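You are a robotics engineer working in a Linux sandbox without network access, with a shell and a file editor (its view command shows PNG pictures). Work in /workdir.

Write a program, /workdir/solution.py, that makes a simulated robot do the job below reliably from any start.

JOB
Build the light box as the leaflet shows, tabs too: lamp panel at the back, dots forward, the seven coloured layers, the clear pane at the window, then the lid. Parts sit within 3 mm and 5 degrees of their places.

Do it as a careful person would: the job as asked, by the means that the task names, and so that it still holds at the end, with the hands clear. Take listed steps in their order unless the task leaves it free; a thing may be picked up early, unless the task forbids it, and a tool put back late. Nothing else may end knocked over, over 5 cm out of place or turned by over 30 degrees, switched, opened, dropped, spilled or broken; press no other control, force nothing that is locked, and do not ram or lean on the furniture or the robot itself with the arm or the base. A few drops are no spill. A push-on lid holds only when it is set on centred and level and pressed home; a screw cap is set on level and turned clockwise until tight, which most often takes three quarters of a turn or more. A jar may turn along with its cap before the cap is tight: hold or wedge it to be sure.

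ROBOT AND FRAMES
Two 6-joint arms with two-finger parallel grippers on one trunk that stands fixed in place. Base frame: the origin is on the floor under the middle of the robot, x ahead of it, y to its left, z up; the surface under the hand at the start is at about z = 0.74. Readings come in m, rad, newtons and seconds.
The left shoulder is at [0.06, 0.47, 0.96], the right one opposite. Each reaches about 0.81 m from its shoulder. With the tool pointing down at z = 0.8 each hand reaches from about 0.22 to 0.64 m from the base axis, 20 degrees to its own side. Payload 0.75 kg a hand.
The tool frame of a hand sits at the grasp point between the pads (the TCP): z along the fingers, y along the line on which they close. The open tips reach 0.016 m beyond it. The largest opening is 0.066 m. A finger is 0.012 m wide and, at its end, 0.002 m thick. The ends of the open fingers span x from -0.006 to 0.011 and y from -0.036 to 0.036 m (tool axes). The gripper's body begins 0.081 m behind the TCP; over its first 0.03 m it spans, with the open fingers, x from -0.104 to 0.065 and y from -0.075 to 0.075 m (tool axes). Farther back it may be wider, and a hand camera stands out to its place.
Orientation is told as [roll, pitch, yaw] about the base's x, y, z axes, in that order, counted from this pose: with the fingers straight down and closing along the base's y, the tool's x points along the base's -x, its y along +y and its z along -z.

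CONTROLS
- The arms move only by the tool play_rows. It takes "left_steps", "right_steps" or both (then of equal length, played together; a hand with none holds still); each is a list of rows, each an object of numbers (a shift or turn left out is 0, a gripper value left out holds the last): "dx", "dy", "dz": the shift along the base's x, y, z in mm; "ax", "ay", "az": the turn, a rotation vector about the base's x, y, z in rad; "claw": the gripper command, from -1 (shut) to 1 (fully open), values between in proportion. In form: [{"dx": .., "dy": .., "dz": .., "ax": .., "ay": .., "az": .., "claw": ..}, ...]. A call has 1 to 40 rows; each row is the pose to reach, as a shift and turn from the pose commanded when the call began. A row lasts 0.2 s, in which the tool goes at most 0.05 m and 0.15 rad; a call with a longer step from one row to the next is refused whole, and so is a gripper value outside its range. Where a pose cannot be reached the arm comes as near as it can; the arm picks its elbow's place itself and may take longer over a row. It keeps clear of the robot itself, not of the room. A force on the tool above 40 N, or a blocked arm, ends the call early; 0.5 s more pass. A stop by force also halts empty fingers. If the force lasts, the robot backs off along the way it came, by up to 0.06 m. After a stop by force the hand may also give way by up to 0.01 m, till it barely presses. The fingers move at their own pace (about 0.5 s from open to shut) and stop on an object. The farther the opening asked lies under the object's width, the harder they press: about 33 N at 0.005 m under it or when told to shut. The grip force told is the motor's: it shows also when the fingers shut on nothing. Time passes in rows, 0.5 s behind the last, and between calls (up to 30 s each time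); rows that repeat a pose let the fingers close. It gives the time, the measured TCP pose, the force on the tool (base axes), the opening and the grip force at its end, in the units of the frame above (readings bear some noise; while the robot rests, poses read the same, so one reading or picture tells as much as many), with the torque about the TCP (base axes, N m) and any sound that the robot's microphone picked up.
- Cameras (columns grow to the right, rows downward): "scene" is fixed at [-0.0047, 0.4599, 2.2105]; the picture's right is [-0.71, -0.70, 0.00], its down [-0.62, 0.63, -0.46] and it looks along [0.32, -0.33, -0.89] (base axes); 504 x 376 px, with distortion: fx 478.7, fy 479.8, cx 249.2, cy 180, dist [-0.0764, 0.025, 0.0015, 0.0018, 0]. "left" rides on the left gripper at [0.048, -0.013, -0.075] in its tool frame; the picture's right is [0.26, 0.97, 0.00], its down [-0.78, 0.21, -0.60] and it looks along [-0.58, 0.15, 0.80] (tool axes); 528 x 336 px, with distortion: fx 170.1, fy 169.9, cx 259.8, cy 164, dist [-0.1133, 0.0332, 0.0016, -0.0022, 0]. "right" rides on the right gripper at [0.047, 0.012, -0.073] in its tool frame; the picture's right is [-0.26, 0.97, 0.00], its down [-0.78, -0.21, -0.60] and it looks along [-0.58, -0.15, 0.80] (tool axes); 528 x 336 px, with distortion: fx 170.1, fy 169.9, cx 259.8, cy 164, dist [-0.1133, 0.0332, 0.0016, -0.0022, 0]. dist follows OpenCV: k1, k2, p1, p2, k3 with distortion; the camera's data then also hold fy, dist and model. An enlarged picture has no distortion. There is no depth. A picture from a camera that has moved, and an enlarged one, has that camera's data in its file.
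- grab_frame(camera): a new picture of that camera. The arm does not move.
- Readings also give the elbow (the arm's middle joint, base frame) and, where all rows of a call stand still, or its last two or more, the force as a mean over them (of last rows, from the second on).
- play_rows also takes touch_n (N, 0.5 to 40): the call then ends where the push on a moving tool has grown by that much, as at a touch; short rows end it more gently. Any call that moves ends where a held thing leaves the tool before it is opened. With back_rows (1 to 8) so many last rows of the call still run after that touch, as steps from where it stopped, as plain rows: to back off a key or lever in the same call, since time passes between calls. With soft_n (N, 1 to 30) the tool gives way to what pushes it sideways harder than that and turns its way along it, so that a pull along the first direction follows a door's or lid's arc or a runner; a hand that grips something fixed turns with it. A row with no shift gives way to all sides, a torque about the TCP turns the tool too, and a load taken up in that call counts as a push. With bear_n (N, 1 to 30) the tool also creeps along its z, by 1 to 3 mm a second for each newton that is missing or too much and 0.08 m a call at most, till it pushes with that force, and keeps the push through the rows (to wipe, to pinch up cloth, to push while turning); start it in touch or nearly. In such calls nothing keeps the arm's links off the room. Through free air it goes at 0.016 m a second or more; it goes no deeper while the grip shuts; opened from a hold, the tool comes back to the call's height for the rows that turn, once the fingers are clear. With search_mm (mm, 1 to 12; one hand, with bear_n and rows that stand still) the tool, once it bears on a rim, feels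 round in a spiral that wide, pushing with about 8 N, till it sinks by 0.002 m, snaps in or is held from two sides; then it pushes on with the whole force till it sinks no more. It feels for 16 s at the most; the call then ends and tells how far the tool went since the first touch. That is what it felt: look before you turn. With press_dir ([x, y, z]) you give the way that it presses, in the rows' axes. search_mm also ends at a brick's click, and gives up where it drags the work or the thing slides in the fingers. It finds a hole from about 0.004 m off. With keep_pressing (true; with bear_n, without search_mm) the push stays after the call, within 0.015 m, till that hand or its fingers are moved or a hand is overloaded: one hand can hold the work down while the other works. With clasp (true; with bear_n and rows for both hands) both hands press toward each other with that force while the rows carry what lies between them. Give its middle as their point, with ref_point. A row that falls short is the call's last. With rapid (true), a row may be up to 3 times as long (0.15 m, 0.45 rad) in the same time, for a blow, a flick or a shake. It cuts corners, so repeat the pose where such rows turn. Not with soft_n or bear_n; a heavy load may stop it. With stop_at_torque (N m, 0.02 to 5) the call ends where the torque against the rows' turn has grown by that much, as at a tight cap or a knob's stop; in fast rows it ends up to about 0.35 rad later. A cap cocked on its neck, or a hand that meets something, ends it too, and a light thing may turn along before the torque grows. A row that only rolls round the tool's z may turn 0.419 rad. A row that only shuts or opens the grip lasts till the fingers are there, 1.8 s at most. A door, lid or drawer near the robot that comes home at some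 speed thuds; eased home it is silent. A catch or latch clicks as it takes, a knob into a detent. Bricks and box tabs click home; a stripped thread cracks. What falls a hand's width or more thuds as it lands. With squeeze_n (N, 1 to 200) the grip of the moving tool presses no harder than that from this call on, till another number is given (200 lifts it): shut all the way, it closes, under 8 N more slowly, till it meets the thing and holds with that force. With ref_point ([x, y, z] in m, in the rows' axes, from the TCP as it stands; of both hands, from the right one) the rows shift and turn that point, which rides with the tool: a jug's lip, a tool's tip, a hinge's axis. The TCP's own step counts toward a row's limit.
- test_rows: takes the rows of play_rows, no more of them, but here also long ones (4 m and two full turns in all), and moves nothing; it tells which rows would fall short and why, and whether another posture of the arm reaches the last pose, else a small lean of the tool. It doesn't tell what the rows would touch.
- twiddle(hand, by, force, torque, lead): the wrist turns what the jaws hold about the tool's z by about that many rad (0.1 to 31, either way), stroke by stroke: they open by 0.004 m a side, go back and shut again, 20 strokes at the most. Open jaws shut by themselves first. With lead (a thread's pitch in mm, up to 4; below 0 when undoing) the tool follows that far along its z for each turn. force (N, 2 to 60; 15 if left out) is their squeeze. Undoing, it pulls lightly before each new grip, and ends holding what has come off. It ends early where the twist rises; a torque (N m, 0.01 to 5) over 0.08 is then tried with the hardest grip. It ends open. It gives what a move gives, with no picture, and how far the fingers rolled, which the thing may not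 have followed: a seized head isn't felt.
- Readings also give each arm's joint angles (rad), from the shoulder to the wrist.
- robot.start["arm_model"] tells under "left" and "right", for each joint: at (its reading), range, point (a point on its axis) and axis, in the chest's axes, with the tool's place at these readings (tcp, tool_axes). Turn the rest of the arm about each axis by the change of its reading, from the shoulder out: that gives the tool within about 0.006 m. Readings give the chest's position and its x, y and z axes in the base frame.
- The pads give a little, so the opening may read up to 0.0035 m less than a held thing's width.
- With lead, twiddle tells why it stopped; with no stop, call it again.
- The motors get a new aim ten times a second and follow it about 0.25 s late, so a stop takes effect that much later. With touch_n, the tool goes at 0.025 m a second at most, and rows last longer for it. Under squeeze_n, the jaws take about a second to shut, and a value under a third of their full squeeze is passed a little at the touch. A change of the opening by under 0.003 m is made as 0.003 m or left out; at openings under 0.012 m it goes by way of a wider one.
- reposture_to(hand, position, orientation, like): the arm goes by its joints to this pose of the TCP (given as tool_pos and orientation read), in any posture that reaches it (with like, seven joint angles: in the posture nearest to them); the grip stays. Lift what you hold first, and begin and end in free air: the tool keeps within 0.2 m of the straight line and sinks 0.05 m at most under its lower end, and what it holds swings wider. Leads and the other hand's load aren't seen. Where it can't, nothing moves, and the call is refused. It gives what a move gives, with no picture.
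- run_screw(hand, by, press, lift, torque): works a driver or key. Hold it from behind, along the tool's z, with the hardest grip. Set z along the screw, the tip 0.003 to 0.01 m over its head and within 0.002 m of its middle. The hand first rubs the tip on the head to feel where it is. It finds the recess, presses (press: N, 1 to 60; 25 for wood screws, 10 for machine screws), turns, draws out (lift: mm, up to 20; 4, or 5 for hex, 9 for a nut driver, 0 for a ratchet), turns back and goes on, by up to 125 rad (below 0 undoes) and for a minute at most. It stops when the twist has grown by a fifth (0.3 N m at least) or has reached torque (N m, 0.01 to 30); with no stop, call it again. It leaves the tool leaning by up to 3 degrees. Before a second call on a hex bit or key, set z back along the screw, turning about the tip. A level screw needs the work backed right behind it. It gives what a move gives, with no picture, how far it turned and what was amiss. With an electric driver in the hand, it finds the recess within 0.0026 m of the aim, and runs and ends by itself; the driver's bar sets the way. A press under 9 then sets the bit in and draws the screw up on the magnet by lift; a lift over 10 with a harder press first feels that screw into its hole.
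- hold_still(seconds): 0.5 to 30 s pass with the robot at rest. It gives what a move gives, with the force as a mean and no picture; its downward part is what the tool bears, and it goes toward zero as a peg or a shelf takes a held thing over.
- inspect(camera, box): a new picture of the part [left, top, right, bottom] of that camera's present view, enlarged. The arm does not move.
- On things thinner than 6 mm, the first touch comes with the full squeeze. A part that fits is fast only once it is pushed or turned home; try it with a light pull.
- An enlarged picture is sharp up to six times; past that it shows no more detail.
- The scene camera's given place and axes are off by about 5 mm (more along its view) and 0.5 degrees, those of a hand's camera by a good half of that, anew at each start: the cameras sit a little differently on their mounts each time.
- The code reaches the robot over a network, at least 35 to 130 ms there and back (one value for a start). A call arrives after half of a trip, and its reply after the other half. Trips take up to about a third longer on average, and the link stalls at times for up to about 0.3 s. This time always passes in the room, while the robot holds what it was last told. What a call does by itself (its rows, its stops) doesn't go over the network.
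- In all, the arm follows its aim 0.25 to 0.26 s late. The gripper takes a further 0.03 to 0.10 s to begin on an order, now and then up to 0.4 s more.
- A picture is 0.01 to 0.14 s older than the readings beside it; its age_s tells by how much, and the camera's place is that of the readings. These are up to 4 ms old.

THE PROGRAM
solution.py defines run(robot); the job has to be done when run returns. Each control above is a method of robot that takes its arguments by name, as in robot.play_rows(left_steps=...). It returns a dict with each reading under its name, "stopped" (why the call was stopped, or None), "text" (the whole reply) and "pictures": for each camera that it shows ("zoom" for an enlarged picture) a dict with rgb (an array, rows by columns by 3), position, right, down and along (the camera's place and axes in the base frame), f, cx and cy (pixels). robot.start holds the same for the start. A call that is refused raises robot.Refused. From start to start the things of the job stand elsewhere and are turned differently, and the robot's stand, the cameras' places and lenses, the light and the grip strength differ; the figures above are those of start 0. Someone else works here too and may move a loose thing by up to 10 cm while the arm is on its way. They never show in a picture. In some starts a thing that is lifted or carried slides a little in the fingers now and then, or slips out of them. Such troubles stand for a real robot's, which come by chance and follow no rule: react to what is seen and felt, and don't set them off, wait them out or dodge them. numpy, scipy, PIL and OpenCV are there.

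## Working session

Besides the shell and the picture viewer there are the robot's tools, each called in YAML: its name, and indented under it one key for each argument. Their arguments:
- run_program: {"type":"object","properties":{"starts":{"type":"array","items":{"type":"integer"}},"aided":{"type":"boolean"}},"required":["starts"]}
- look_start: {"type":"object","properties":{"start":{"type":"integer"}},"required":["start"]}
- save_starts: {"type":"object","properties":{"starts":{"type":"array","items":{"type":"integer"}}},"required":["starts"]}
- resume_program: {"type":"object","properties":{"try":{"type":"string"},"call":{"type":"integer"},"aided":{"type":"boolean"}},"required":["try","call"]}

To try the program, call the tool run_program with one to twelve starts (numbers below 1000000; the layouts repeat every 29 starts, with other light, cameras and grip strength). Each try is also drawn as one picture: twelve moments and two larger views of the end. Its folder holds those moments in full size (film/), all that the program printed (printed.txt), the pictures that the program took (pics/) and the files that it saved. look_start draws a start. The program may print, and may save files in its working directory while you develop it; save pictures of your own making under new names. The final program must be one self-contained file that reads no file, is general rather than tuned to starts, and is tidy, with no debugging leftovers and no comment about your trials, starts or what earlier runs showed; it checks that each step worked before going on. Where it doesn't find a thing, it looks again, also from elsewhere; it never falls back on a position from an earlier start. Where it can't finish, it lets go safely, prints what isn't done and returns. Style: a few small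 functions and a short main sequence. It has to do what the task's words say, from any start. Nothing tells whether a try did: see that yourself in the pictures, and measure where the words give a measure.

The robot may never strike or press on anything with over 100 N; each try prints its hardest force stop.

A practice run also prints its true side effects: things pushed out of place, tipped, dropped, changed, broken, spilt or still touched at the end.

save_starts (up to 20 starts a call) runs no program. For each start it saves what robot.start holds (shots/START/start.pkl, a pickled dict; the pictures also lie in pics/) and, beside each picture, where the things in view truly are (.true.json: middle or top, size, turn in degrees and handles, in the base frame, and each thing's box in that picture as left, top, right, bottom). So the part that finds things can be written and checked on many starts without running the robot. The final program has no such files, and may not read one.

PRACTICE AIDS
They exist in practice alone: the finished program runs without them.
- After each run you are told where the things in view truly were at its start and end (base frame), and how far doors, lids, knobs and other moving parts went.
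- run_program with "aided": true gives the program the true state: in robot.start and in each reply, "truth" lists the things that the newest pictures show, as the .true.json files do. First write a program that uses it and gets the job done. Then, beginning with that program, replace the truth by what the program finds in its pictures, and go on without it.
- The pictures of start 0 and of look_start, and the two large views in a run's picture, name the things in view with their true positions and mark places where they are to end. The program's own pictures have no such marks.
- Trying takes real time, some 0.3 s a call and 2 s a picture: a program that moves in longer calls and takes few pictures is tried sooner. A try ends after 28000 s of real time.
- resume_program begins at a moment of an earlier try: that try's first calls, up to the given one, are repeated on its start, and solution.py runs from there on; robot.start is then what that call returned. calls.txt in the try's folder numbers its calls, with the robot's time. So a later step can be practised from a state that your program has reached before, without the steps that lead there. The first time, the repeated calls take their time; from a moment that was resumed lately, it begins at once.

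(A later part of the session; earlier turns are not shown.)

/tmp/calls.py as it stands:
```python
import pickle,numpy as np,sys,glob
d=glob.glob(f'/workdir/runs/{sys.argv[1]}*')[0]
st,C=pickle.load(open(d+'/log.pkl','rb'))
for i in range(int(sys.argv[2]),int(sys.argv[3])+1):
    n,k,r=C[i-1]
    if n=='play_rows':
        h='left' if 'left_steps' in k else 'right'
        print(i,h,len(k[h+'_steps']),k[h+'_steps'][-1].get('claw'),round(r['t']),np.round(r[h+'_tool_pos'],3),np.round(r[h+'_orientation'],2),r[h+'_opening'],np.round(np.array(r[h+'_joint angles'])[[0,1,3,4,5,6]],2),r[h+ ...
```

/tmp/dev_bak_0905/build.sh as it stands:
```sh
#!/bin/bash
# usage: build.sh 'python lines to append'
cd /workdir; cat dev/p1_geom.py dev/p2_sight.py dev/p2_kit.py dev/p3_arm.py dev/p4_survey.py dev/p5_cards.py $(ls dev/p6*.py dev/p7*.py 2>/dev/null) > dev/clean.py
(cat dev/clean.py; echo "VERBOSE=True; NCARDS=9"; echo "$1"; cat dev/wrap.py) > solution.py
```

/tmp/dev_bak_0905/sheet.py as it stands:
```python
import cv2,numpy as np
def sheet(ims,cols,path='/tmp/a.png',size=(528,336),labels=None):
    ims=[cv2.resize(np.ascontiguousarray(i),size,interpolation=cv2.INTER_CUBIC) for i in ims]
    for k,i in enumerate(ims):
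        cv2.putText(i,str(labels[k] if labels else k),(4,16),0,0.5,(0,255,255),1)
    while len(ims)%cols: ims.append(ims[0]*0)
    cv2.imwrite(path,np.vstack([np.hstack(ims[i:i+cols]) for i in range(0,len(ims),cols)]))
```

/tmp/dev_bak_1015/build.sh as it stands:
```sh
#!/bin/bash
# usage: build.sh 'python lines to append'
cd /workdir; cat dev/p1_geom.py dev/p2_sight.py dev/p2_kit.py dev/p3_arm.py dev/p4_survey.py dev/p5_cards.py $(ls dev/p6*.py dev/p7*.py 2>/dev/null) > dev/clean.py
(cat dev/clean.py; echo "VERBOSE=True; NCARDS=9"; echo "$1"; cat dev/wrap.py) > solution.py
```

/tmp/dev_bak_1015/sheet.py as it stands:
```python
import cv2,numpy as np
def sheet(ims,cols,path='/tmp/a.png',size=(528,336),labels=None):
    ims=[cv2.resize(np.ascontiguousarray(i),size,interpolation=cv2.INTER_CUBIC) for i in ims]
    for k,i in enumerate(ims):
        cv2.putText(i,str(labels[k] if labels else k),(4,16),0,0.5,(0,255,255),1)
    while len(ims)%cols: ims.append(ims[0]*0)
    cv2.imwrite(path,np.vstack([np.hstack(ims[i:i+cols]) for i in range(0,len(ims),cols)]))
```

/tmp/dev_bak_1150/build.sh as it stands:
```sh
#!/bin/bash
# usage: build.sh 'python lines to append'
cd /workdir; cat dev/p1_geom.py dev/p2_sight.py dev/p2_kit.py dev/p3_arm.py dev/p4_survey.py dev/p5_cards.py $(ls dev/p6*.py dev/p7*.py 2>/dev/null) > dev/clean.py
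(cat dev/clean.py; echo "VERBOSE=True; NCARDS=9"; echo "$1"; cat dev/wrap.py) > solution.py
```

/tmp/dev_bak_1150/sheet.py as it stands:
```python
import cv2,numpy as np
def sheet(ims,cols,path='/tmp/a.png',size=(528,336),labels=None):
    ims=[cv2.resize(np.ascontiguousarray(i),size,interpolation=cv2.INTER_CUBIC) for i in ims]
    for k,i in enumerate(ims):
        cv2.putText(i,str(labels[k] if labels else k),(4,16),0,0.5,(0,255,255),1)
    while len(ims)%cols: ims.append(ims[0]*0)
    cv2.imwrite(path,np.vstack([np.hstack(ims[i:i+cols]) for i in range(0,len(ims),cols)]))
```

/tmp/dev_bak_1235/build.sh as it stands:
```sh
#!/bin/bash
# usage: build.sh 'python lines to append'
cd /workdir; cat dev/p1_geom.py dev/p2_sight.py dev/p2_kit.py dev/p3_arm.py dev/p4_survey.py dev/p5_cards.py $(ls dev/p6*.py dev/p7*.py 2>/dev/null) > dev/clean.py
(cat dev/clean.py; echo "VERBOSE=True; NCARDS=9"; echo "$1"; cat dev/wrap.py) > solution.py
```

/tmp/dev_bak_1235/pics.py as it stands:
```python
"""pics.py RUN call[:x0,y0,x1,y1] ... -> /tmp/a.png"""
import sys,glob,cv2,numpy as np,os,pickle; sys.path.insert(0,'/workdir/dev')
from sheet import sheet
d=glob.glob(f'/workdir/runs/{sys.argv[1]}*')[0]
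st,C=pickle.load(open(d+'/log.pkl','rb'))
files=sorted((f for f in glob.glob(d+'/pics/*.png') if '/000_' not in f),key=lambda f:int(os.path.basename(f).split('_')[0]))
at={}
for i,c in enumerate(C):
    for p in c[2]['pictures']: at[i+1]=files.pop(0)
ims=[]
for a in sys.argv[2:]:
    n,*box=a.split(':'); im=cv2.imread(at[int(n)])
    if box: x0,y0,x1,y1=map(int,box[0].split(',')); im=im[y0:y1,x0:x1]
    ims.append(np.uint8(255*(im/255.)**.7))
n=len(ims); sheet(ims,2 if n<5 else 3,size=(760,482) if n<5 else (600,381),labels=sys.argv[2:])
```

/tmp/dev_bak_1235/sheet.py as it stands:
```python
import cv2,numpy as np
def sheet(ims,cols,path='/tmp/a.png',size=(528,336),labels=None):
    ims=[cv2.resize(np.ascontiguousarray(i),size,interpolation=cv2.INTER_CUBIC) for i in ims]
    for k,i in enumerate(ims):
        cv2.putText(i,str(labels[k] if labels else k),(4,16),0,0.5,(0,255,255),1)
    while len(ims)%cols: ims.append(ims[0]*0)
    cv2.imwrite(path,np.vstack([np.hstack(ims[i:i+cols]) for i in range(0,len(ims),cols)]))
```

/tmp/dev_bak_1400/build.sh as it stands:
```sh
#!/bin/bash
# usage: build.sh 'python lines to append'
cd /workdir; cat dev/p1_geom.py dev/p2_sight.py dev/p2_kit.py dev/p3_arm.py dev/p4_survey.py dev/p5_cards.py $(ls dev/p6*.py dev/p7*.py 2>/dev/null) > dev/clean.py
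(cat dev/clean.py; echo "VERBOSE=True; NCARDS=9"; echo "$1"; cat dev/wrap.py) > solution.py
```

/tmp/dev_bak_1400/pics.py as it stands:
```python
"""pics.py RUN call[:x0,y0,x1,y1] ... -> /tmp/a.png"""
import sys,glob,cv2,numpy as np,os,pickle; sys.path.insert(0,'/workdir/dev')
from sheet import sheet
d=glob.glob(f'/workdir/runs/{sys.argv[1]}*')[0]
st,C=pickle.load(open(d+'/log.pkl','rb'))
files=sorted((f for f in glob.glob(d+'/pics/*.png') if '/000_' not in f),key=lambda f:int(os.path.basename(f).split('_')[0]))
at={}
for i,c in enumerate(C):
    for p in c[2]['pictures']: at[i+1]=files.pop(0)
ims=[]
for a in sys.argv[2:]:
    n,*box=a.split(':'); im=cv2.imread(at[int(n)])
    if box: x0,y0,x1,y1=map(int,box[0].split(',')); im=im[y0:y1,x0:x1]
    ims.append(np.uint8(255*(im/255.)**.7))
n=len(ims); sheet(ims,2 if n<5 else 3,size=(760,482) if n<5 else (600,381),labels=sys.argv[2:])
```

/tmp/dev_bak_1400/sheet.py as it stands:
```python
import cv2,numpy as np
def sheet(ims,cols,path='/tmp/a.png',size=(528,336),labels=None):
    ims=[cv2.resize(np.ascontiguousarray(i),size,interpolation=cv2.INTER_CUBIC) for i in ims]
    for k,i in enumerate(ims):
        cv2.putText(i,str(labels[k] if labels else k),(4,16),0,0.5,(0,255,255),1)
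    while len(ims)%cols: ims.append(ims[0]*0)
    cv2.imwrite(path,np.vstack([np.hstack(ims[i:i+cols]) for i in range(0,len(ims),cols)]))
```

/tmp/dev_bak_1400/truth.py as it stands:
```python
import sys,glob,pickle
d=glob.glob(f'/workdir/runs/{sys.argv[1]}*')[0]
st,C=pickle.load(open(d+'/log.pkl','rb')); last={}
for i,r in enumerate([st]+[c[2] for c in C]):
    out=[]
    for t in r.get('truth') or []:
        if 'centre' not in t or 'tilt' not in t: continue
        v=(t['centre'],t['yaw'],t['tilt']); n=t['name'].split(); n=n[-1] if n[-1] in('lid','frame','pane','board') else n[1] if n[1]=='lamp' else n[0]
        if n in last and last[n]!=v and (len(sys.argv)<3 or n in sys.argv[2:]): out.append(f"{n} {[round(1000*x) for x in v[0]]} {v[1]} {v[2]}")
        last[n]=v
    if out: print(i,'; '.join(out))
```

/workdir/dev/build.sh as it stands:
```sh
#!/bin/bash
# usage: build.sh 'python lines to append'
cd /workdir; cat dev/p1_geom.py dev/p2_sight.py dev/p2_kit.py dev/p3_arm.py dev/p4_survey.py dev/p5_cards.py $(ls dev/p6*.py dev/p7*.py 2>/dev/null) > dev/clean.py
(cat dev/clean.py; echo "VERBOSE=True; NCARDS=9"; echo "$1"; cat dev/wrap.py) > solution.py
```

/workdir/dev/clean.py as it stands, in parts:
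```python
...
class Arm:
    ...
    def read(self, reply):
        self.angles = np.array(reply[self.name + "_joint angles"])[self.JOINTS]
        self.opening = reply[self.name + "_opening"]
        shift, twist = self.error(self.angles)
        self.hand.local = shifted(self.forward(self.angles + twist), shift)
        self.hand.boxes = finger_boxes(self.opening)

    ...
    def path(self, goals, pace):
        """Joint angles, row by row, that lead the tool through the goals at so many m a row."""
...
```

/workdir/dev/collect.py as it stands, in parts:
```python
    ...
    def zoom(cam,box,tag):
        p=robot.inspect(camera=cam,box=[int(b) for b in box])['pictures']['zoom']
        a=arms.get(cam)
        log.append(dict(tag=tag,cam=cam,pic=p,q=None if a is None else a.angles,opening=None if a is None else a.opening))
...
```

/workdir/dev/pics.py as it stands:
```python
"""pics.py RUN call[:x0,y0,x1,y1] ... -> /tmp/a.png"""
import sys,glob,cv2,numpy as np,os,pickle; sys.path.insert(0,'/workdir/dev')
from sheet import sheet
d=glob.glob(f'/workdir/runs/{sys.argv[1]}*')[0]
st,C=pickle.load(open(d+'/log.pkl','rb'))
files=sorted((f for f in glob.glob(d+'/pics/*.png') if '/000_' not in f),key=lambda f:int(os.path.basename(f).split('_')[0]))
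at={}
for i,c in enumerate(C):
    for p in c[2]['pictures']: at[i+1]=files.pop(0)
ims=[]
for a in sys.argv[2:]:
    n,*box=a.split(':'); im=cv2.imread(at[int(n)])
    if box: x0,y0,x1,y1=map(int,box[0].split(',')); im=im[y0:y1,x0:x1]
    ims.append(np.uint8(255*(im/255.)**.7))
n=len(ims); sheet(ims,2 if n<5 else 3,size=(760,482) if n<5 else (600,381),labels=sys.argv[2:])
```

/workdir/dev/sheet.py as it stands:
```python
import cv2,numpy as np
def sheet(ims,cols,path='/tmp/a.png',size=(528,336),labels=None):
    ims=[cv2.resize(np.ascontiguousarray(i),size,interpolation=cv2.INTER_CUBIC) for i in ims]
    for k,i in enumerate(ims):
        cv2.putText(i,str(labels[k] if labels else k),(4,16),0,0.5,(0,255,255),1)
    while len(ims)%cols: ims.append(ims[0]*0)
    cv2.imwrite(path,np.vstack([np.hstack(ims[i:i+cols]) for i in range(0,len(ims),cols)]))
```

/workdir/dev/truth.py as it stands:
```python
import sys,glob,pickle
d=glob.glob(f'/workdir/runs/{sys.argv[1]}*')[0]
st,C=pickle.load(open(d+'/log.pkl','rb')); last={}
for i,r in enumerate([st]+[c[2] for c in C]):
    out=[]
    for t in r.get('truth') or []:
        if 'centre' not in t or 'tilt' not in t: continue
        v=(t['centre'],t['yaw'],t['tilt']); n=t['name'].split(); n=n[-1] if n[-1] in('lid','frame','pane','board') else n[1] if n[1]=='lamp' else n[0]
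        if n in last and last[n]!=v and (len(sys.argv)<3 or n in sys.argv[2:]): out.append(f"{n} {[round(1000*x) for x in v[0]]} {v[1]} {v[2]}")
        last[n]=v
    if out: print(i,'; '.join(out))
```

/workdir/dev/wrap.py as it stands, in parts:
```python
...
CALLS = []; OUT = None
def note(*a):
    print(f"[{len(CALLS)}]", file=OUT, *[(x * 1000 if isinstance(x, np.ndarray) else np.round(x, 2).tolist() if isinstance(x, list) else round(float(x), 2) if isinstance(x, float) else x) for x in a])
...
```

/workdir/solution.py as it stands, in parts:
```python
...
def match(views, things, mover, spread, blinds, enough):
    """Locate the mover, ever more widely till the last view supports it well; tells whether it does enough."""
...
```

View /workdir/runs/035_start24/film.png

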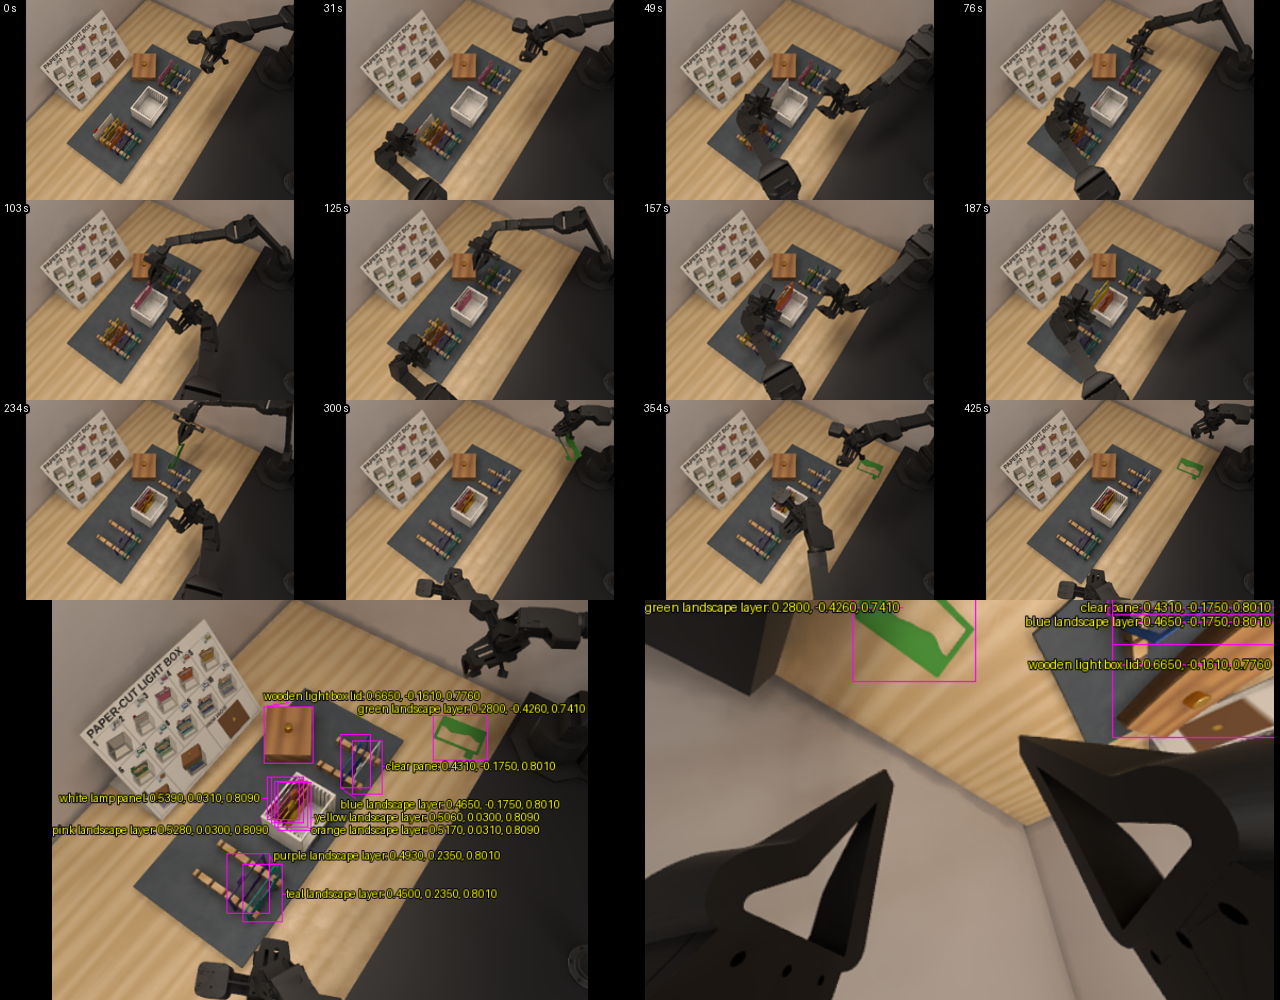

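```bash
cd /workdir; cp solution.py /tmp/final_1440.py; ls runs/035_start24; awk '{print}' runs/035_start24/calls.txt | sed -n 140,215p | tr '\n' ';'; ls runs/035_start24/pics | grep png | sed -n 55,95p | tr '\n' ' '; cat runs/035_start24/pics/150_zoom.json 2>/dev/null | head -30
```

```text
calls.txt
film
film.png
pics
printed.txt
solution.py
140 182.0 s play_rows;141 183.8 s play_rows;142 184.8 s play_rows;143 186.5 s play_rows;144 186.6 s inspect;145 188.2 s play_rows;146 189.3 s play_rows;147 189.4 s inspect;148 189.7 s inspect;149 191.5 s play_rows;150 193.8 s play_rows;151 193.9 s inspect;152 194.3 s inspect;153 196.6 s play_rows;154 196.7 s inspect;155 197.0 s inspect;156 199.5 s play_rows;157 199.5 s inspect;158 199.9 s inspect;159 202.2 s play_rows;160 202.2 s inspect;161 202.6 s inspect;162 205.6 s play_rows;163 207.8 s play_rows;164 209.4 s play_rows;165 210.7 s play_rows;166 211.9 s play_rows;167 211.9 s inspect;168 218.4 s play_rows;169 218.5 s inspect;170 221.0 s play_rows;171 221.0 s inspect;172 223.2 s play_rows;173 223.3 s inspect;174 225.2 s play_rows;175 226.7 s play_rows;176 228.5 s play_rows;177 234.2 s play_rows;178 236.0 s play_rows;179 236.1 s inspect;180 240.2 s play_rows;181 240.3 s inspect;182 246.1 s play_rows;183 248.1 s play_rows;184 248.2 s inspect;185 254.6 s play_rows;186 255.6 s play_rows;187 255.7 s inspect;188 256.8 s play_rows;189 263.8 s play_rows;190 263.8 s inspect;191 264.8 s inspect;192 268.1 s play_rows;193 273.1 s play_rows;194 273.2 s inspect;195 275.8 s play_rows;196 275.9 s inspect;197 282.8 s play_rows;198 284.7 s play_rows;199 284.8 s inspect;200 290.9 s play_rows;201 292.4 s play_rows;202 292.4 s inspect;203 294.0 s play_rows;204 299.9 s play_rows;205 302.2 s play_rows;206 302.3 s inspect;207 303.2 s inspect;208 305.6 s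 play_rows;209 307.4 s play_rows;210 308.7 s play_rows;211 311.7 s play_rows;212 312.7 s play_rows;213 312.8 s inspect;214 314.3 s play_rows;215 315.2 s play_rows;137_zoom.png 138_zoom.png 141_zoom.png 142_zoom.png 144_zoom.png 145_zoom.png 147_zoom.png 148_zoom.png 155_zoom.png 157_zoom.png 160_zoom.png 162_zoom.png 169_zoom.png 172_zoom.png 173_zoom.png 176_zoom.png 177_zoom.png 180_zoom.png 181_zoom.png 183_zoom.png 184_zoom.png 186_zoom.png 187_zoom.png 194_zoom.png 196_zoom.png 199_zoom.png 201_zoom.png 208_zoom.png 210_zoom.png 214_zoom.png 217_zoom.png 221_zoom.png 222_zoom.png 225_zoom.png 227_zoom.png 231_zoom.png 234_zoom.png 239_zoom.png 240_zoom.png 246_zoom.png 249_zoom.png 
```

```bash
cd /workdir; cat > /tmp/upics.py <<'E'
import sys,glob,cv2,numpy as np,os; sys.path.insert(0,'/workdir/dev')
from sheet import sheet
d=glob.glob(f'/workdir/runs/{sys.argv[1]}*')[0]
ins=[int(l.split()[0]) for l in open(d+'/calls.txt') if l.split()[-1]=='inspect']
files=sorted(glob.glob(d+'/pics/*zoom.png'),key=lambda f:int(os.path.basename(f).split('_')[0]))
print(len(ins),len(files)); at=dict(zip(ins,files))
ims=[np.uint8(255*(cv2.imread(at[int(n)])/255.)**.7) for n in sys.argv[2:]]
n=len(ims); sheet(ims,2 if n<5 else 3,size=(760,482) if n<5 else (600,381),labels=sys.argv[2:])
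E
python /tmp/upics.py 035_start24 173 179 181 194 196 199
```

```text
146 146
```

View /tmp/a.png

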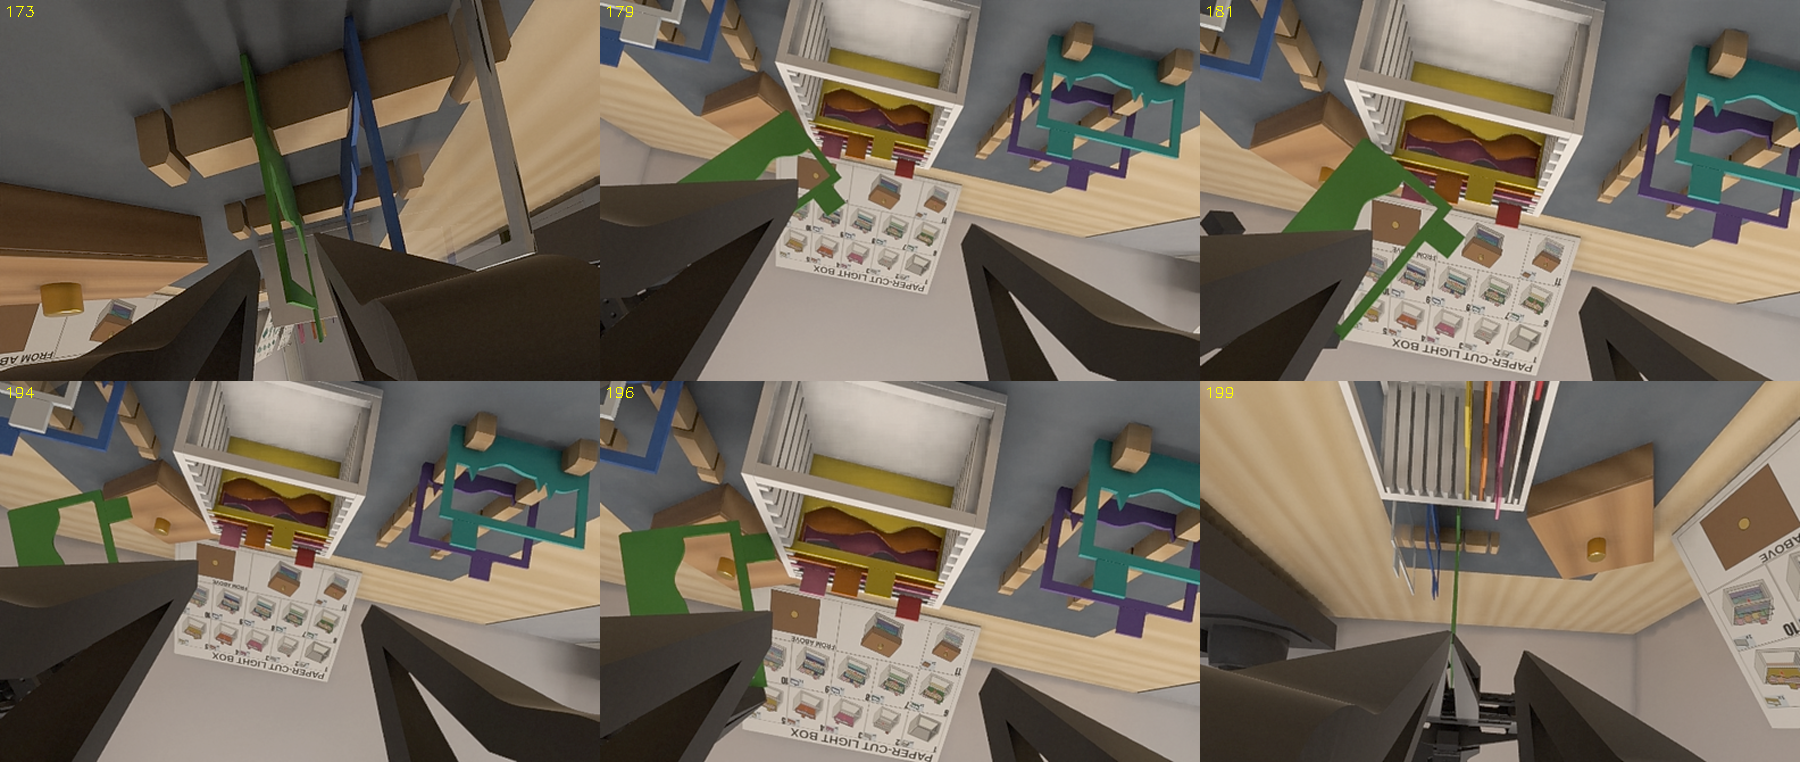

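```bash
cd /workdir; dev/build.sh "VERBOSE=False"; python -c "import solution"; sed -n '/^def check_grip/,/^def insert_card/p' dev/p5_cards.py; sed -n '/^def track/,/^def strays/p' dev/p5_cards.py
```

```text
def check_grip(cell, arm, card):
    """Show the card to the other hand's camera, so high that it clears the frame even if it has swung down."""
    other, taken, fits = cell.arms[-arm.side], card.local, []
    watch(cell, other.side, card)
    arm.move(cell.frame.pose @ shifted(card.seat, [0, arm.side * 0.05, 0.175]) @ corner_grip(arm.side))
    view = sight(cell, other, cell.built(), other.camera.look(TALL_BOX))
    for angle in np.arange(0, 1.4, 0.15):
        card.local = pose(up(min(25 * angle, 12)), turn([0, angle, 0])) @ inv(corner_grip(arm.side))
        locate([view], [card], card, about(-card.local[:3, 3]) @ doubt([5, 4, 6], [2, 5, 2]), cell.hands())
        fits.append((support([view], [card], cell.hands()), card.local))
    _, card.local = max(fits, key=lambda fit: fit[0])
    note("grip", card.name[:5], slipped(card), gap(np.eye(4), card.local @ corner_grip(card.side)), [fit[0] for fit in fits])
    if not slipped(card):
        card.local = taken


def hand_over(cell, arm, card):
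    """Pass a card to the other hand, which takes it afresh by its free corner."""
    other = cell.arms[-arm.side]
    bring(cell, arm, card, [0, 0, 140], 5, pace=0.015)
    other.move(back(card.pose @ corner_grip(other.side), 90), claw=NARROW)
    for short in (40, 25, 0, 0):
        other.move(back(card.pose @ corner_grip(other.side), short), pace=0.01)
        track(cell, arm, card, 2)
    take(other, card, 2)
    let_go(arm, card, NARROW, other.hand)


def insert_card(cell, arm, card):
def track(cell, arm, thing, slide):
    """Measure where a held thing is, by the other hand's camera and, if it sees the frame, by the hand's own."""
    other, still = cell.arms[-arm.side], cell.built()
    eyes = {other: FRONT_BOX} if thing is cell.lid or slipped(thing, np.inf, 0.3) else {arm: WIDE_BOX, other: FRONT_BOX}
    views = [sight(cell, eye, still, eye.camera.look(box)) for eye, box in eyes.items()]
    spread, hands = about(-thing.local[:3, 3]) @ thing.play * slide, cell.hands()
    if not match(views, [thing], thing, spread, still + hands, 0.6):
        raise Trouble(f"the {thing.name} is not where the hand should hold it")
    refine(views, still + [thing], {thing: spread, **{eye.hand: eye.doubt() / 3 for eye in eyes}}, hands)
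    note("held", thing.name[:5], gap(thing.seat, inv(cell.frame.pose) @ thing.pose), gap(np.eye(4), thing.local @ corner_grip(arm.side)) if thing is not cell.lid else "", [support([v], [thing], still + hands) for v in views], [support([v], still, [thing] + hands) for v in views])


def strays(thing, goal):
```

run_program:
  starts: [24]
  aided: true

```text
start 24: the program ran to its end; ended at 522 s after 376 calls; force stops 0; side effects: none; picture: runs/036_start24/film.png
truly, at the start (base frame, m): clear pane middle [0.432, -0.175, 0.801], turned -90.0 degrees; purple landscape layer middle [0.492, 0.235, 0.801], turned -90.0 degrees; blue landscape layer middle [0.465, -0.175, 0.801], turned -90.0 degrees; teal landscape layer middle [0.452, 0.235, 0.801], turned -90.0 degrees; green landscape layer middle [0.502, -0.175, 0.801], turned -90.0 degrees; yellow landscape layer middle [0.572, 0.235, 0.801], turned -90.0 degrees; orange landscape layer middle [0.532, 0.235, 0.801], turned -90.0 degrees; pink landscape layer middle [0.537, -0.175, 0.801], turned -90.0 degrees; white lamp panel middle [0.612, 0.235, 0.801], turned -90.0 degrees; wooden light box lid middle [0.665, -0.161, 0.776], turned 123.0 degrees; white light box frame middle [0.495, 0.03, 0.794], turned -90.0 degrees; teal box lid flap middle [0.6, 0.914, 0.741], turned to 0.0 degrees (shut 90.0, open 0.0); slate project board middle [0.565, 0.03, 0.755], turned -90.0 degrees
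truly, at the end (base frame, m): clear pane middle [0.451, 0.03, 0.809], turned -90.0 degrees; purple landscape layer middle [0.462, 0.03, 0.809], turned -90.0 degrees; teal landscape layer middle [0.484, 0.031, 0.809], turned -90.0 degrees; wooden light box lid middle [0.495, 0.031, 0.861], turned 90.0 degrees
truly, parts that move: teal box lid flap turns from 90 (shut) to 0 (open) degrees: 0 at the start, 0 to 0 on the way, 0 at the end
The light box is built.
cpu 80 t 521.6 calls 376 pics 158
```

```bash
cd /workdir; grep -E "grip green|grip .* True" runs/036_start24/notes.txt; python /tmp/calls.py 036_start24 165 185; cat > /tmp/exp_res.py <<'E'
import sys; sys.path.insert(0, '/workdir/dev')
from replay import Replay as _Rp, End as _End
class Hybrid:
    def __init__(s, live):
        s.rp = _Rp('/workdir/runs/036_start24'); s.live = live; s.start = s.rp.start; s.Refused = live.Refused; s.on = False
    def __getattr__(s, name):
        return getattr(s.live if s.on else s.rp, name)
_cg, _run0, HY = check_grip, _run, {}
def check_grip(cell, arm, card):
    if card.name.startswith('green') and not HY['h'].on:
        HY['h'].on = True; note("LIVE")
        for a in cell.arms.values(): a.read(HY['h'].live.start)
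    _cg(cell, arm, card)
_fc = fit_card
def fit_card(cell, card):
    if card.name.startswith('teal'): raise KeyboardInterrupt
    _fc(cell, card)
_runw = run
def run(robot):
    HY['h'] = Hybrid(robot)
    try: _runw(HY['h'])
    except KeyboardInterrupt: pickle.dump((HY['h'].start, CALLS), open("log.pkl", "wb")); print("green done")
E
dev/build.sh "VERBOSE=False
$(cat /tmp/exp_res.py)"; python -c "import solution"
```

```text
[166] grip green False [ -0.4   1.3   0.2 -11.2  43.5   2.1] [1.0, 1.0, 1.0, 0.51, 0.41, 0.29, 0.4, 0.36, 0.3, 0.56]
165 right 6 None 224 [ 0.495 -0.084  1.017] [ 0.06 -0.9   1.51] 0.0012 [ 0.48  0.5   1.24  0.91  1.09 -1.37] [0.2351, -0.3781, 1.1941] 
167 left 2 1.0 226 [0.349 0.065 0.966] [ 0.01 -0.84 -0.1 ] 0.066 [ 1.23  0.3   1.71 -0.96  0.97  1.64] [0.109, 0.333, 1.2289] 
168 right 3 None 227 [ 0.498 -0.047  0.975] [ 0.04 -0.91  1.51] 0.0012 [ 0.55  0.61  1.21  0.94  0.99 -1.4 ] [0.2491, -0.356, 1.172] 
171 right 4 None 229 [ 0.499 -0.04   0.949] [ 0.06 -0.95  1.49] 0.0012 [ 0.55  0.65  1.25  1.03  0.93 -1.49] [0.255, -0.351, 1.1629] 
172 right 8 None 231 [ 0.501 -0.04   0.934] [ 0.05 -0.95  1.49] 0.0012 [ 0.55  0.67  1.26  1.06  0.91 -1.54] [0.259, -0.3479, 1.158] 
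175 right 7 None 234 [ 0.501 -0.039  0.936] [ 0.06 -0.96  1.49] 0.0012 [ 0.55  0.67  1.26  1.06  0.91 -1.54] [0.259, -0.3479, 1.158] 
178 right 7 None 237 [ 0.5   -0.038  0.937] [ 0.06 -0.95  1.49] 0.0012 [ 0.55  0.67  1.26  1.06  0.91 -1.53] [0.258, -0.3479, 1.1582] 
181 right 6 None 240 [ 0.499 -0.037  0.918] [ 0.05 -0.95  1.49] 0.0008 [ 0.56  0.7   1.28  1.08  0.89 -1.57] [0.262, -0.345, 1.1519] 
184 right 9 None 243 [ 0.499 -0.042  0.936] [ 0.07 -0.98  1.48] 0.0008 [ 0.54  0.66  1.3   1.12  0.91 -1.58] [0.259, -0.351, 1.1599] Traceback (most recent call last):
  File "<string>", line 1, in <module>
    import solution
  File "/workdir/solution.py", line 1130, in <module>
    _cg, _run0, HY = check_grip, _run, {}
                                 ^^^^
NameError: name '_run' is not defined. Did you mean: 'run'?
```

resume_program:
  try: "035_start24"
  call: 176
  aided: true

```text
start 24: the program crashed; ended at 229 s after 0 calls; force stops 0; side effects: scene green is still touched; picture: runs/037_start24/film.png
truly, at the start (base frame, m): clear pane middle [0.432, -0.175, 0.801], turned -90.0 degrees; purple landscape layer middle [0.492, 0.235, 0.801], turned -90.0 degrees; blue landscape layer middle [0.465, -0.175, 0.801], turned -90.0 degrees; teal landscape layer middle [0.452, 0.235, 0.801], turned -90.0 degrees; green landscape layer middle [0.502, -0.175, 0.801], turned -90.0 degrees; yellow landscape layer middle [0.572, 0.235, 0.801], turned -90.0 degrees; orange landscape layer middle [0.532, 0.235, 0.801], turned -90.0 degrees; pink landscape layer middle [0.537, -0.175, 0.801], turned -90.0 degrees; white lamp panel middle [0.612, 0.235, 0.801], turned -90.0 degrees; wooden light box lid middle [0.665, -0.161, 0.776], turned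 123.0 degrees; white light box frame middle [0.495, 0.03, 0.794], turned -90.0 degrees; teal box lid flap middle [0.6, 0.914, 0.741], turned to 0.0 degrees (shut 90.0, open 0.0); slate project board middle [0.565, 0.03, 0.755], turned -90.0 degrees
truly, at the end (base frame, m): clear pane middle [0.432, -0.175, 0.801], turned -90.0 degrees; purple landscape layer middle [0.492, 0.235, 0.801], turned -90.0 degrees; blue landscape layer middle [0.465, -0.175, 0.801], turned -90.0 degrees; teal landscape layer middle [0.45, 0.235, 0.801], turned -90.0 degrees; green landscape layer middle [0.503, -0.207, 0.925], turned -90.0 degrees; yellow landscape layer middle [0.506, 0.03, 0.809], turned -90.0 degrees; orange landscape layer middle [0.517, 0.03, 0.809], turned -90.0 degrees; pink landscape layer middle [0.529, 0.03, 0.809], turned -90.0 degrees; white lamp panel middle [0.539, 0.031, 0.809], turned -90.0 degrees; wooden light box lid middle [0.665, -0.161, 0.776], turned 123.0 degrees; white light box frame middle [0.495, 0.03, 0.794], turned -90.0 degrees; slate project board middle [0.565, 0.03, 0.755], turned -90.0 degrees; light box leaflet middle [0.884, 0.012, 0.873], turned -90.0 degrees
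truly, parts that move: teal box lid flap turns from 90 (shut) to 0 (open) degrees: 0 at the start, 0 to 0 on the way, 0 at the end
Traceback (most recent call last):
  File "solution.py", line 1130, in <module>
    _cg, _run0, HY = check_grip, _run, {}
                                 ^^^^
NameError: name '_run' is not defined. Did you mean: 'run'?
```

```bash
cd /workdir; python - <<'E'
s=open('/tmp/exp_res.py').read()
s=s.replace("_cg, _run0, HY = check_grip, _run, {}","_cg, HY = check_grip, {}").replace('pickle.dump((HY[\'h\'].start, CALLS), open("log.pkl", "wb")); ','')
open('/tmp/exp_res.py','w').write(s)
E
dev/build.sh "VERBOSE=False
$(cat /tmp/exp_res.py)"; python -c "import solution"
```

```text
(no output)
```

resume_program:
  try: "035_start24"
  call: 176
  aided: true

```text
start 24: the program ran to its end; ended at 417 s after 129 calls; force stops 0; side effects: none; picture: runs/038_start24/film.png
truly, at the start (base frame, m): clear pane middle [0.432, -0.175, 0.801], turned -90.0 degrees; purple landscape layer middle [0.492, 0.235, 0.801], turned -90.0 degrees; blue landscape layer middle [0.465, -0.175, 0.801], turned -90.0 degrees; teal landscape layer middle [0.452, 0.235, 0.801], turned -90.0 degrees; green landscape layer middle [0.502, -0.175, 0.801], turned -90.0 degrees; yellow landscape layer middle [0.572, 0.235, 0.801], turned -90.0 degrees; orange landscape layer middle [0.532, 0.235, 0.801], turned -90.0 degrees; pink landscape layer middle [0.537, -0.175, 0.801], turned -90.0 degrees; white lamp panel middle [0.612, 0.235, 0.801], turned -90.0 degrees; wooden light box lid middle [0.665, -0.161, 0.776], turned 123.0 degrees; white light box frame middle [0.495, 0.03, 0.794], turned -90.0 degrees; teal box lid flap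 middle [0.6, 0.914, 0.741], turned to 0.0 degrees (shut 90.0, open 0.0); slate project board middle [0.565, 0.03, 0.755], turned -90.0 degrees
truly, at the end (base frame, m): clear pane middle [0.432, -0.175, 0.801], turned -90.0 degrees; purple landscape layer middle [0.492, 0.235, 0.801], turned -90.0 degrees; blue landscape layer middle [0.465, -0.175, 0.801], turned -90.0 degrees; teal landscape layer middle [0.45, 0.235, 0.801], turned -90.0 degrees; green landscape layer middle [0.351, -0.108, 0.758], turned 23.0 degrees; yellow landscape layer middle [0.506, 0.03, 0.809], turned -90.0 degrees; orange landscape layer middle [0.517, 0.03, 0.809], turned -90.0 degrees; pink landscape layer middle [0.529, 0.03, 0.809], turned -90.0 degrees; white lamp panel middle [0.539, 0.031, 0.809], turned -90.0 degrees; wooden light box lid middle [0.665, -0.161, 0.776], turned 123.0 degrees
truly, parts that move: teal box lid flap turns from 90 (shut) to 0 (open) degrees: 0 at the start, 0 to 0 on the way, 0 at the end
Trouble: the green layer is not where the hand should hold it
11 STOPPED stopped in row 15 (right hand): the held thing left the tool; the commanded pose is now the measured one
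Trouble: the right arm was stopped: stopped in row 15 (right hand): the held thing left the tool; the commanded pose is now the measured one
Trouble: the green layer is not to be seen
Trouble: the green layer is not to be seen
Trouble: the green layer is not to be seen
Trouble: the green layer is not to be seen
Trouble: the green layer is not to be seen
Trouble: the green layer is not to be seen
Trouble: the clear pane is not to be seen
Trouble: the green layer is not to be seen
Not in place: green layer, teal layer, blue layer, purple layer, clear pane, lid
cpu 73 t 416.5 calls 129 pics 67
```

```bash
cd /workdir; sed -n '/LIVE/,$p' runs/038_start24/notes.txt | head -24 | cut -c1-200; python /tmp/calls.py 038_start24 1 12; python dev/truth.py 038_start24 green | head -12; python dev/pics.py 038_start24 3 5
```

```text
[0] LIVE
[3] grip green True [  8.9   1.2  16.4   5.7 860.8   0.3] [0.43, 0.48, 0.39, 0.6, 0.97, 0.97, 0.97, 0.95, 0.41, 0.3]
[5]   poor green layer 1 [ 10.8  -2.8  -6.2  24.1  23.2 -11.9] 0.49
[5]   poor green layer 1 [ 11.3  -6.4  -5.5  54.2 -51.8 -18.8] 0.59
[5]   poor green layer 2.5 [  19.3  -16.3   33.9  -64.9 -153.3 -138.6] 0.49
[5]   poor green layer 2.5 [  19.   -15.9   37.1  -47.7 -191.1 -126.1] 0.53
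[5]   poor green layer 6 [  21.9   -9.4   34.3 -173.2 -155.4   71.6] 0.57
[5]   poor green layer 6 [  22.2   -9.5   34.2 -174.3 -151.5   75.8] 0.57
[5] TROUBLE the green layer is not where the hand should hold it
[9] calib left [-0.   0.   0.1] 1.0
[11] STOPPED stopped in row 15 (right hand): the held thing left the tool; the commanded pose is now the measured one
[11] TROUBLE the right arm was stopped: stopped in row 15 (right hand): the held thing left the tool; the commanded pose is now the measured one
[15] calib left [-0. -0.  0.] 1.0
[18] calib right [-0. -0.  0.] 0.92
[20] find frame 1.05/0.92 0.94/0.26 0.94/0.24
[20]   at [487.2  25.7 745.4  -8.   13.2 -14.6]
[21] frame left [493.4  29.5 748.   -0.    0.  -19.5] 0.9
[27] find clear pane 0.78/0.52 0.64/0.31 0.62/0.22
[27]   at [ 389.6   -4.8  748.    -0.1 -185.3  -19.3]
[27] find purple layer 0.92/0.81 0.33/0.39 0.30/0.38
[27]   at [494.6 234.9 748.    0.8  17.3 -13.5]
[27] find blue layer 0.70/0.85 0.29/0.70 0.45/0.38
[27]   at [ 463.3 -175.9  748.     0.2  -45.1  -15.7]
[27] find teal layer 0.89/0.83 0.47/0.39 0.33/0.35
1 left 25 1.0 264 [0.344 0.06  0.968] [ 0.02 -0.85 -0.11] 0.066 [ 1.24  0.31  1.7  -0.97  0.99  1.64] [0.1081, 0.3299, 1.228] 
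2 right 6 None 266 [ 0.495 -0.084  1.016] [ 0.06 -0.9   1.49] 0.0008 [ 0.48  0.5   1.24  0.9   1.09 -1.36] [0.2349, -0.3778, 1.194] 
4 right 15 None 270 [ 0.502 -0.059  0.983] [ 2.87 -1.4  -1.35] 0.0008 [ 0.46  0.75  1.5   2.04  1.29 -2.32] [0.282, -0.3601, 1.1389] 
6 left 4 None 273 [0.344 0.058 1.006] [ 0.03 -0.84 -0.12] 0.066 [ 1.24  0.27  1.62 -0.91  1.05  1.53] [0.1041, 0.3399, 1.233] 
7 left 12 None 276 [0.295 0.42  1.012] [-0.02 -0.3   0.5 ] 0.066 [ 0.4  -0.53  2.25 -0.24  1.22  0.96] [-0.032, 0.508, 1.2489] 
8 left 2 1.0 276 [0.304 0.42  1.007] [ 0.  -0.3  0.5] 0.066 [ 0.39 -0.48  2.24 -0.25  1.21  0.96] [-0.0189, 0.502, 1.2541] 
10 right 4 None 278 [ 0.502 -0.059  1.015] [ 2.84 -1.4  -1.32] 0.0008 [ 0.46  0.68  1.5   2.02  1.26 -2.25] [0.2709, -0.365, 1.1551] 
11 right 32 None 282 [ 0.409 -0.221  1.019] [ 0.9  -0.43  0.62] 0.0 [ 0.22  0.24  1.7   0.98  1.43 -0.87] [0.1851, -0.4421, 1.2381] stopped in row 15 (right hand)
12 left 2 None 283 [0.304 0.421 1.007] [ 0.01 -0.29  0.5 ] 0.066 [ 0.38 -0.47  2.23 -0.25  1.22  0.95] [-0.018, 0.5009, 1.254] 
1 green [504, -206, 932] -91.0 49
2 green [492, -55, 925] -90.0 50
4 green [492, -5, 904] -91.0 42
6 green [492, -5, 903] -91.0 42
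7 green [491, -5, 902] -90.0 42
8 green [491, -6, 902] -90.0 42
10 green [493, -5, 935] -91.0 42
11 green [351, -108, 758] 24.0 90
12 green [351, -108, 758] 23.0 90
```

View /tmp/a.png

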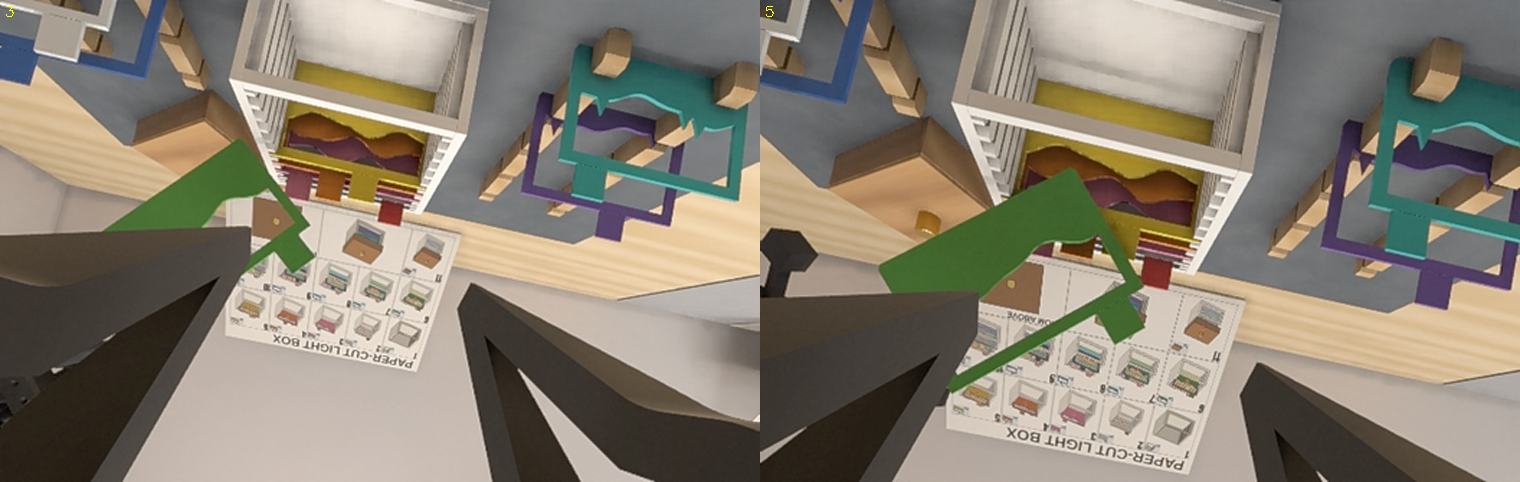

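```bash
cd /workdir; python - <<'E'
import glob,re,numpy as np
for d in sorted(glob.glob('runs/02[5-9]_*')+glob.glob('runs/03*')):
    try: L=open(d+'/notes.txt').read().splitlines(); src=open(d+'/solution.py').read()
    except Exception: continue
    if 'SW = dict' in src: continue
    seen=set()
    for l in L:
        m=re.match(r'\[(\d+)\] grip (\w+) +(True|False) \[([^\]]*)\]',l)
        if m and m[2] not in seen:
            seen.add(m[2]); v=np.array(m[4].split(),float); a=v[4]/1000
            c=np.array([v[0]-3.8*np.cos(a)-3.2*np.sin(a), v[2]+3.8*np.sin(a)-3.2*np.cos(a)])
            if m[3]=='True' or abs(a)>0.1: print(d[5:],m[1],m[2],m[3],v,'corner x,z',c.round(1))
E
grep -h "left the tool" runs/02[5-9]_*/notes.txt runs/03[1-4]*/notes.txt | grep STOPPED | cut -c1-80; for s in 22 25 26 27; do echo -n "$s: "; grep -c . runs/035_start$s/calls.txt; done
```

```text
028_start119 288 purpl True [ 3.000e-01  2.000e-01  3.900e+00  9.000e-01  3.282e+02 -7.500e+00] corner x,z [-4.3  2.1]
028_start120 27 lamp True [ 9.3  0.8  2.2 -8.5 80.6 -1. ] corner x,z [ 5.3 -0.7]
028_start120 81 pink False [ 4.50e+00 -1.00e-01  5.70e+00  3.80e+00  1.64e+02  2.10e+00] corner x,z [0.2 3.2]
028_start127 276 clear True [17.7  0.   4.  26.1  4.1  5.6] corner x,z [13.9  0.8]
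028_start131 197 teal False [ -1.9   0.5   0.6  -1.  178.9  -5.3] corner x,z [-6.2 -1.9]
031_start116 238 purpl False [  3.6  -0.4   3.4   3.3 150.2  -3.9] corner x,z [-0.6  0.8]
033_start179 182 yello False [ -0.7   0.9   3.4   1.5 151.   -8.9] corner x,z [-4.9  0.8]
033_start180 166 orang True [-6.9 -6.4  6.9 33.6 -5.7  8.9] corner x,z [-10.7   3.7]
033_start184 96 orang False [  1.8  -0.5   2.2   5.4 101.8  -3.9] corner x,z [-2.3 -0.6]
033_start186 179 yello True [  6.2   0.6   6.8  -6.2 565.    0.6] corner x,z [1.3 6.1]
033_start192 281 blue True [  5.3   4.3  16.2  -9.   86.3 -31.2] corner x,z [ 1.2 13.3]
034_start183 356 purpl False [ 1.000e-01 -2.000e-01 -1.400e+00  3.100e+00  1.493e+02 -5.700e+00] corner x,z [-4.1 -4. ]
038_start24 3 green True [8.900e+00 1.200e+00 1.640e+01 5.700e+00 8.608e+02 3.000e-01] corner x,z [ 4.  17.2]
[186] STOPPED stopped in row 6 (right hand): the held thing left the tool; the c
[96] STOPPED stopped in row 5 (left hand): the held thing left the tool; the com
[497] STOPPED stopped in row 5 (right hand): the held thing left the tool; the c
[446] STOPPED stopped in row 6 (right hand): the held thing left the tool; the c
22: 447
25: 438
26: 424
27: 385
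```

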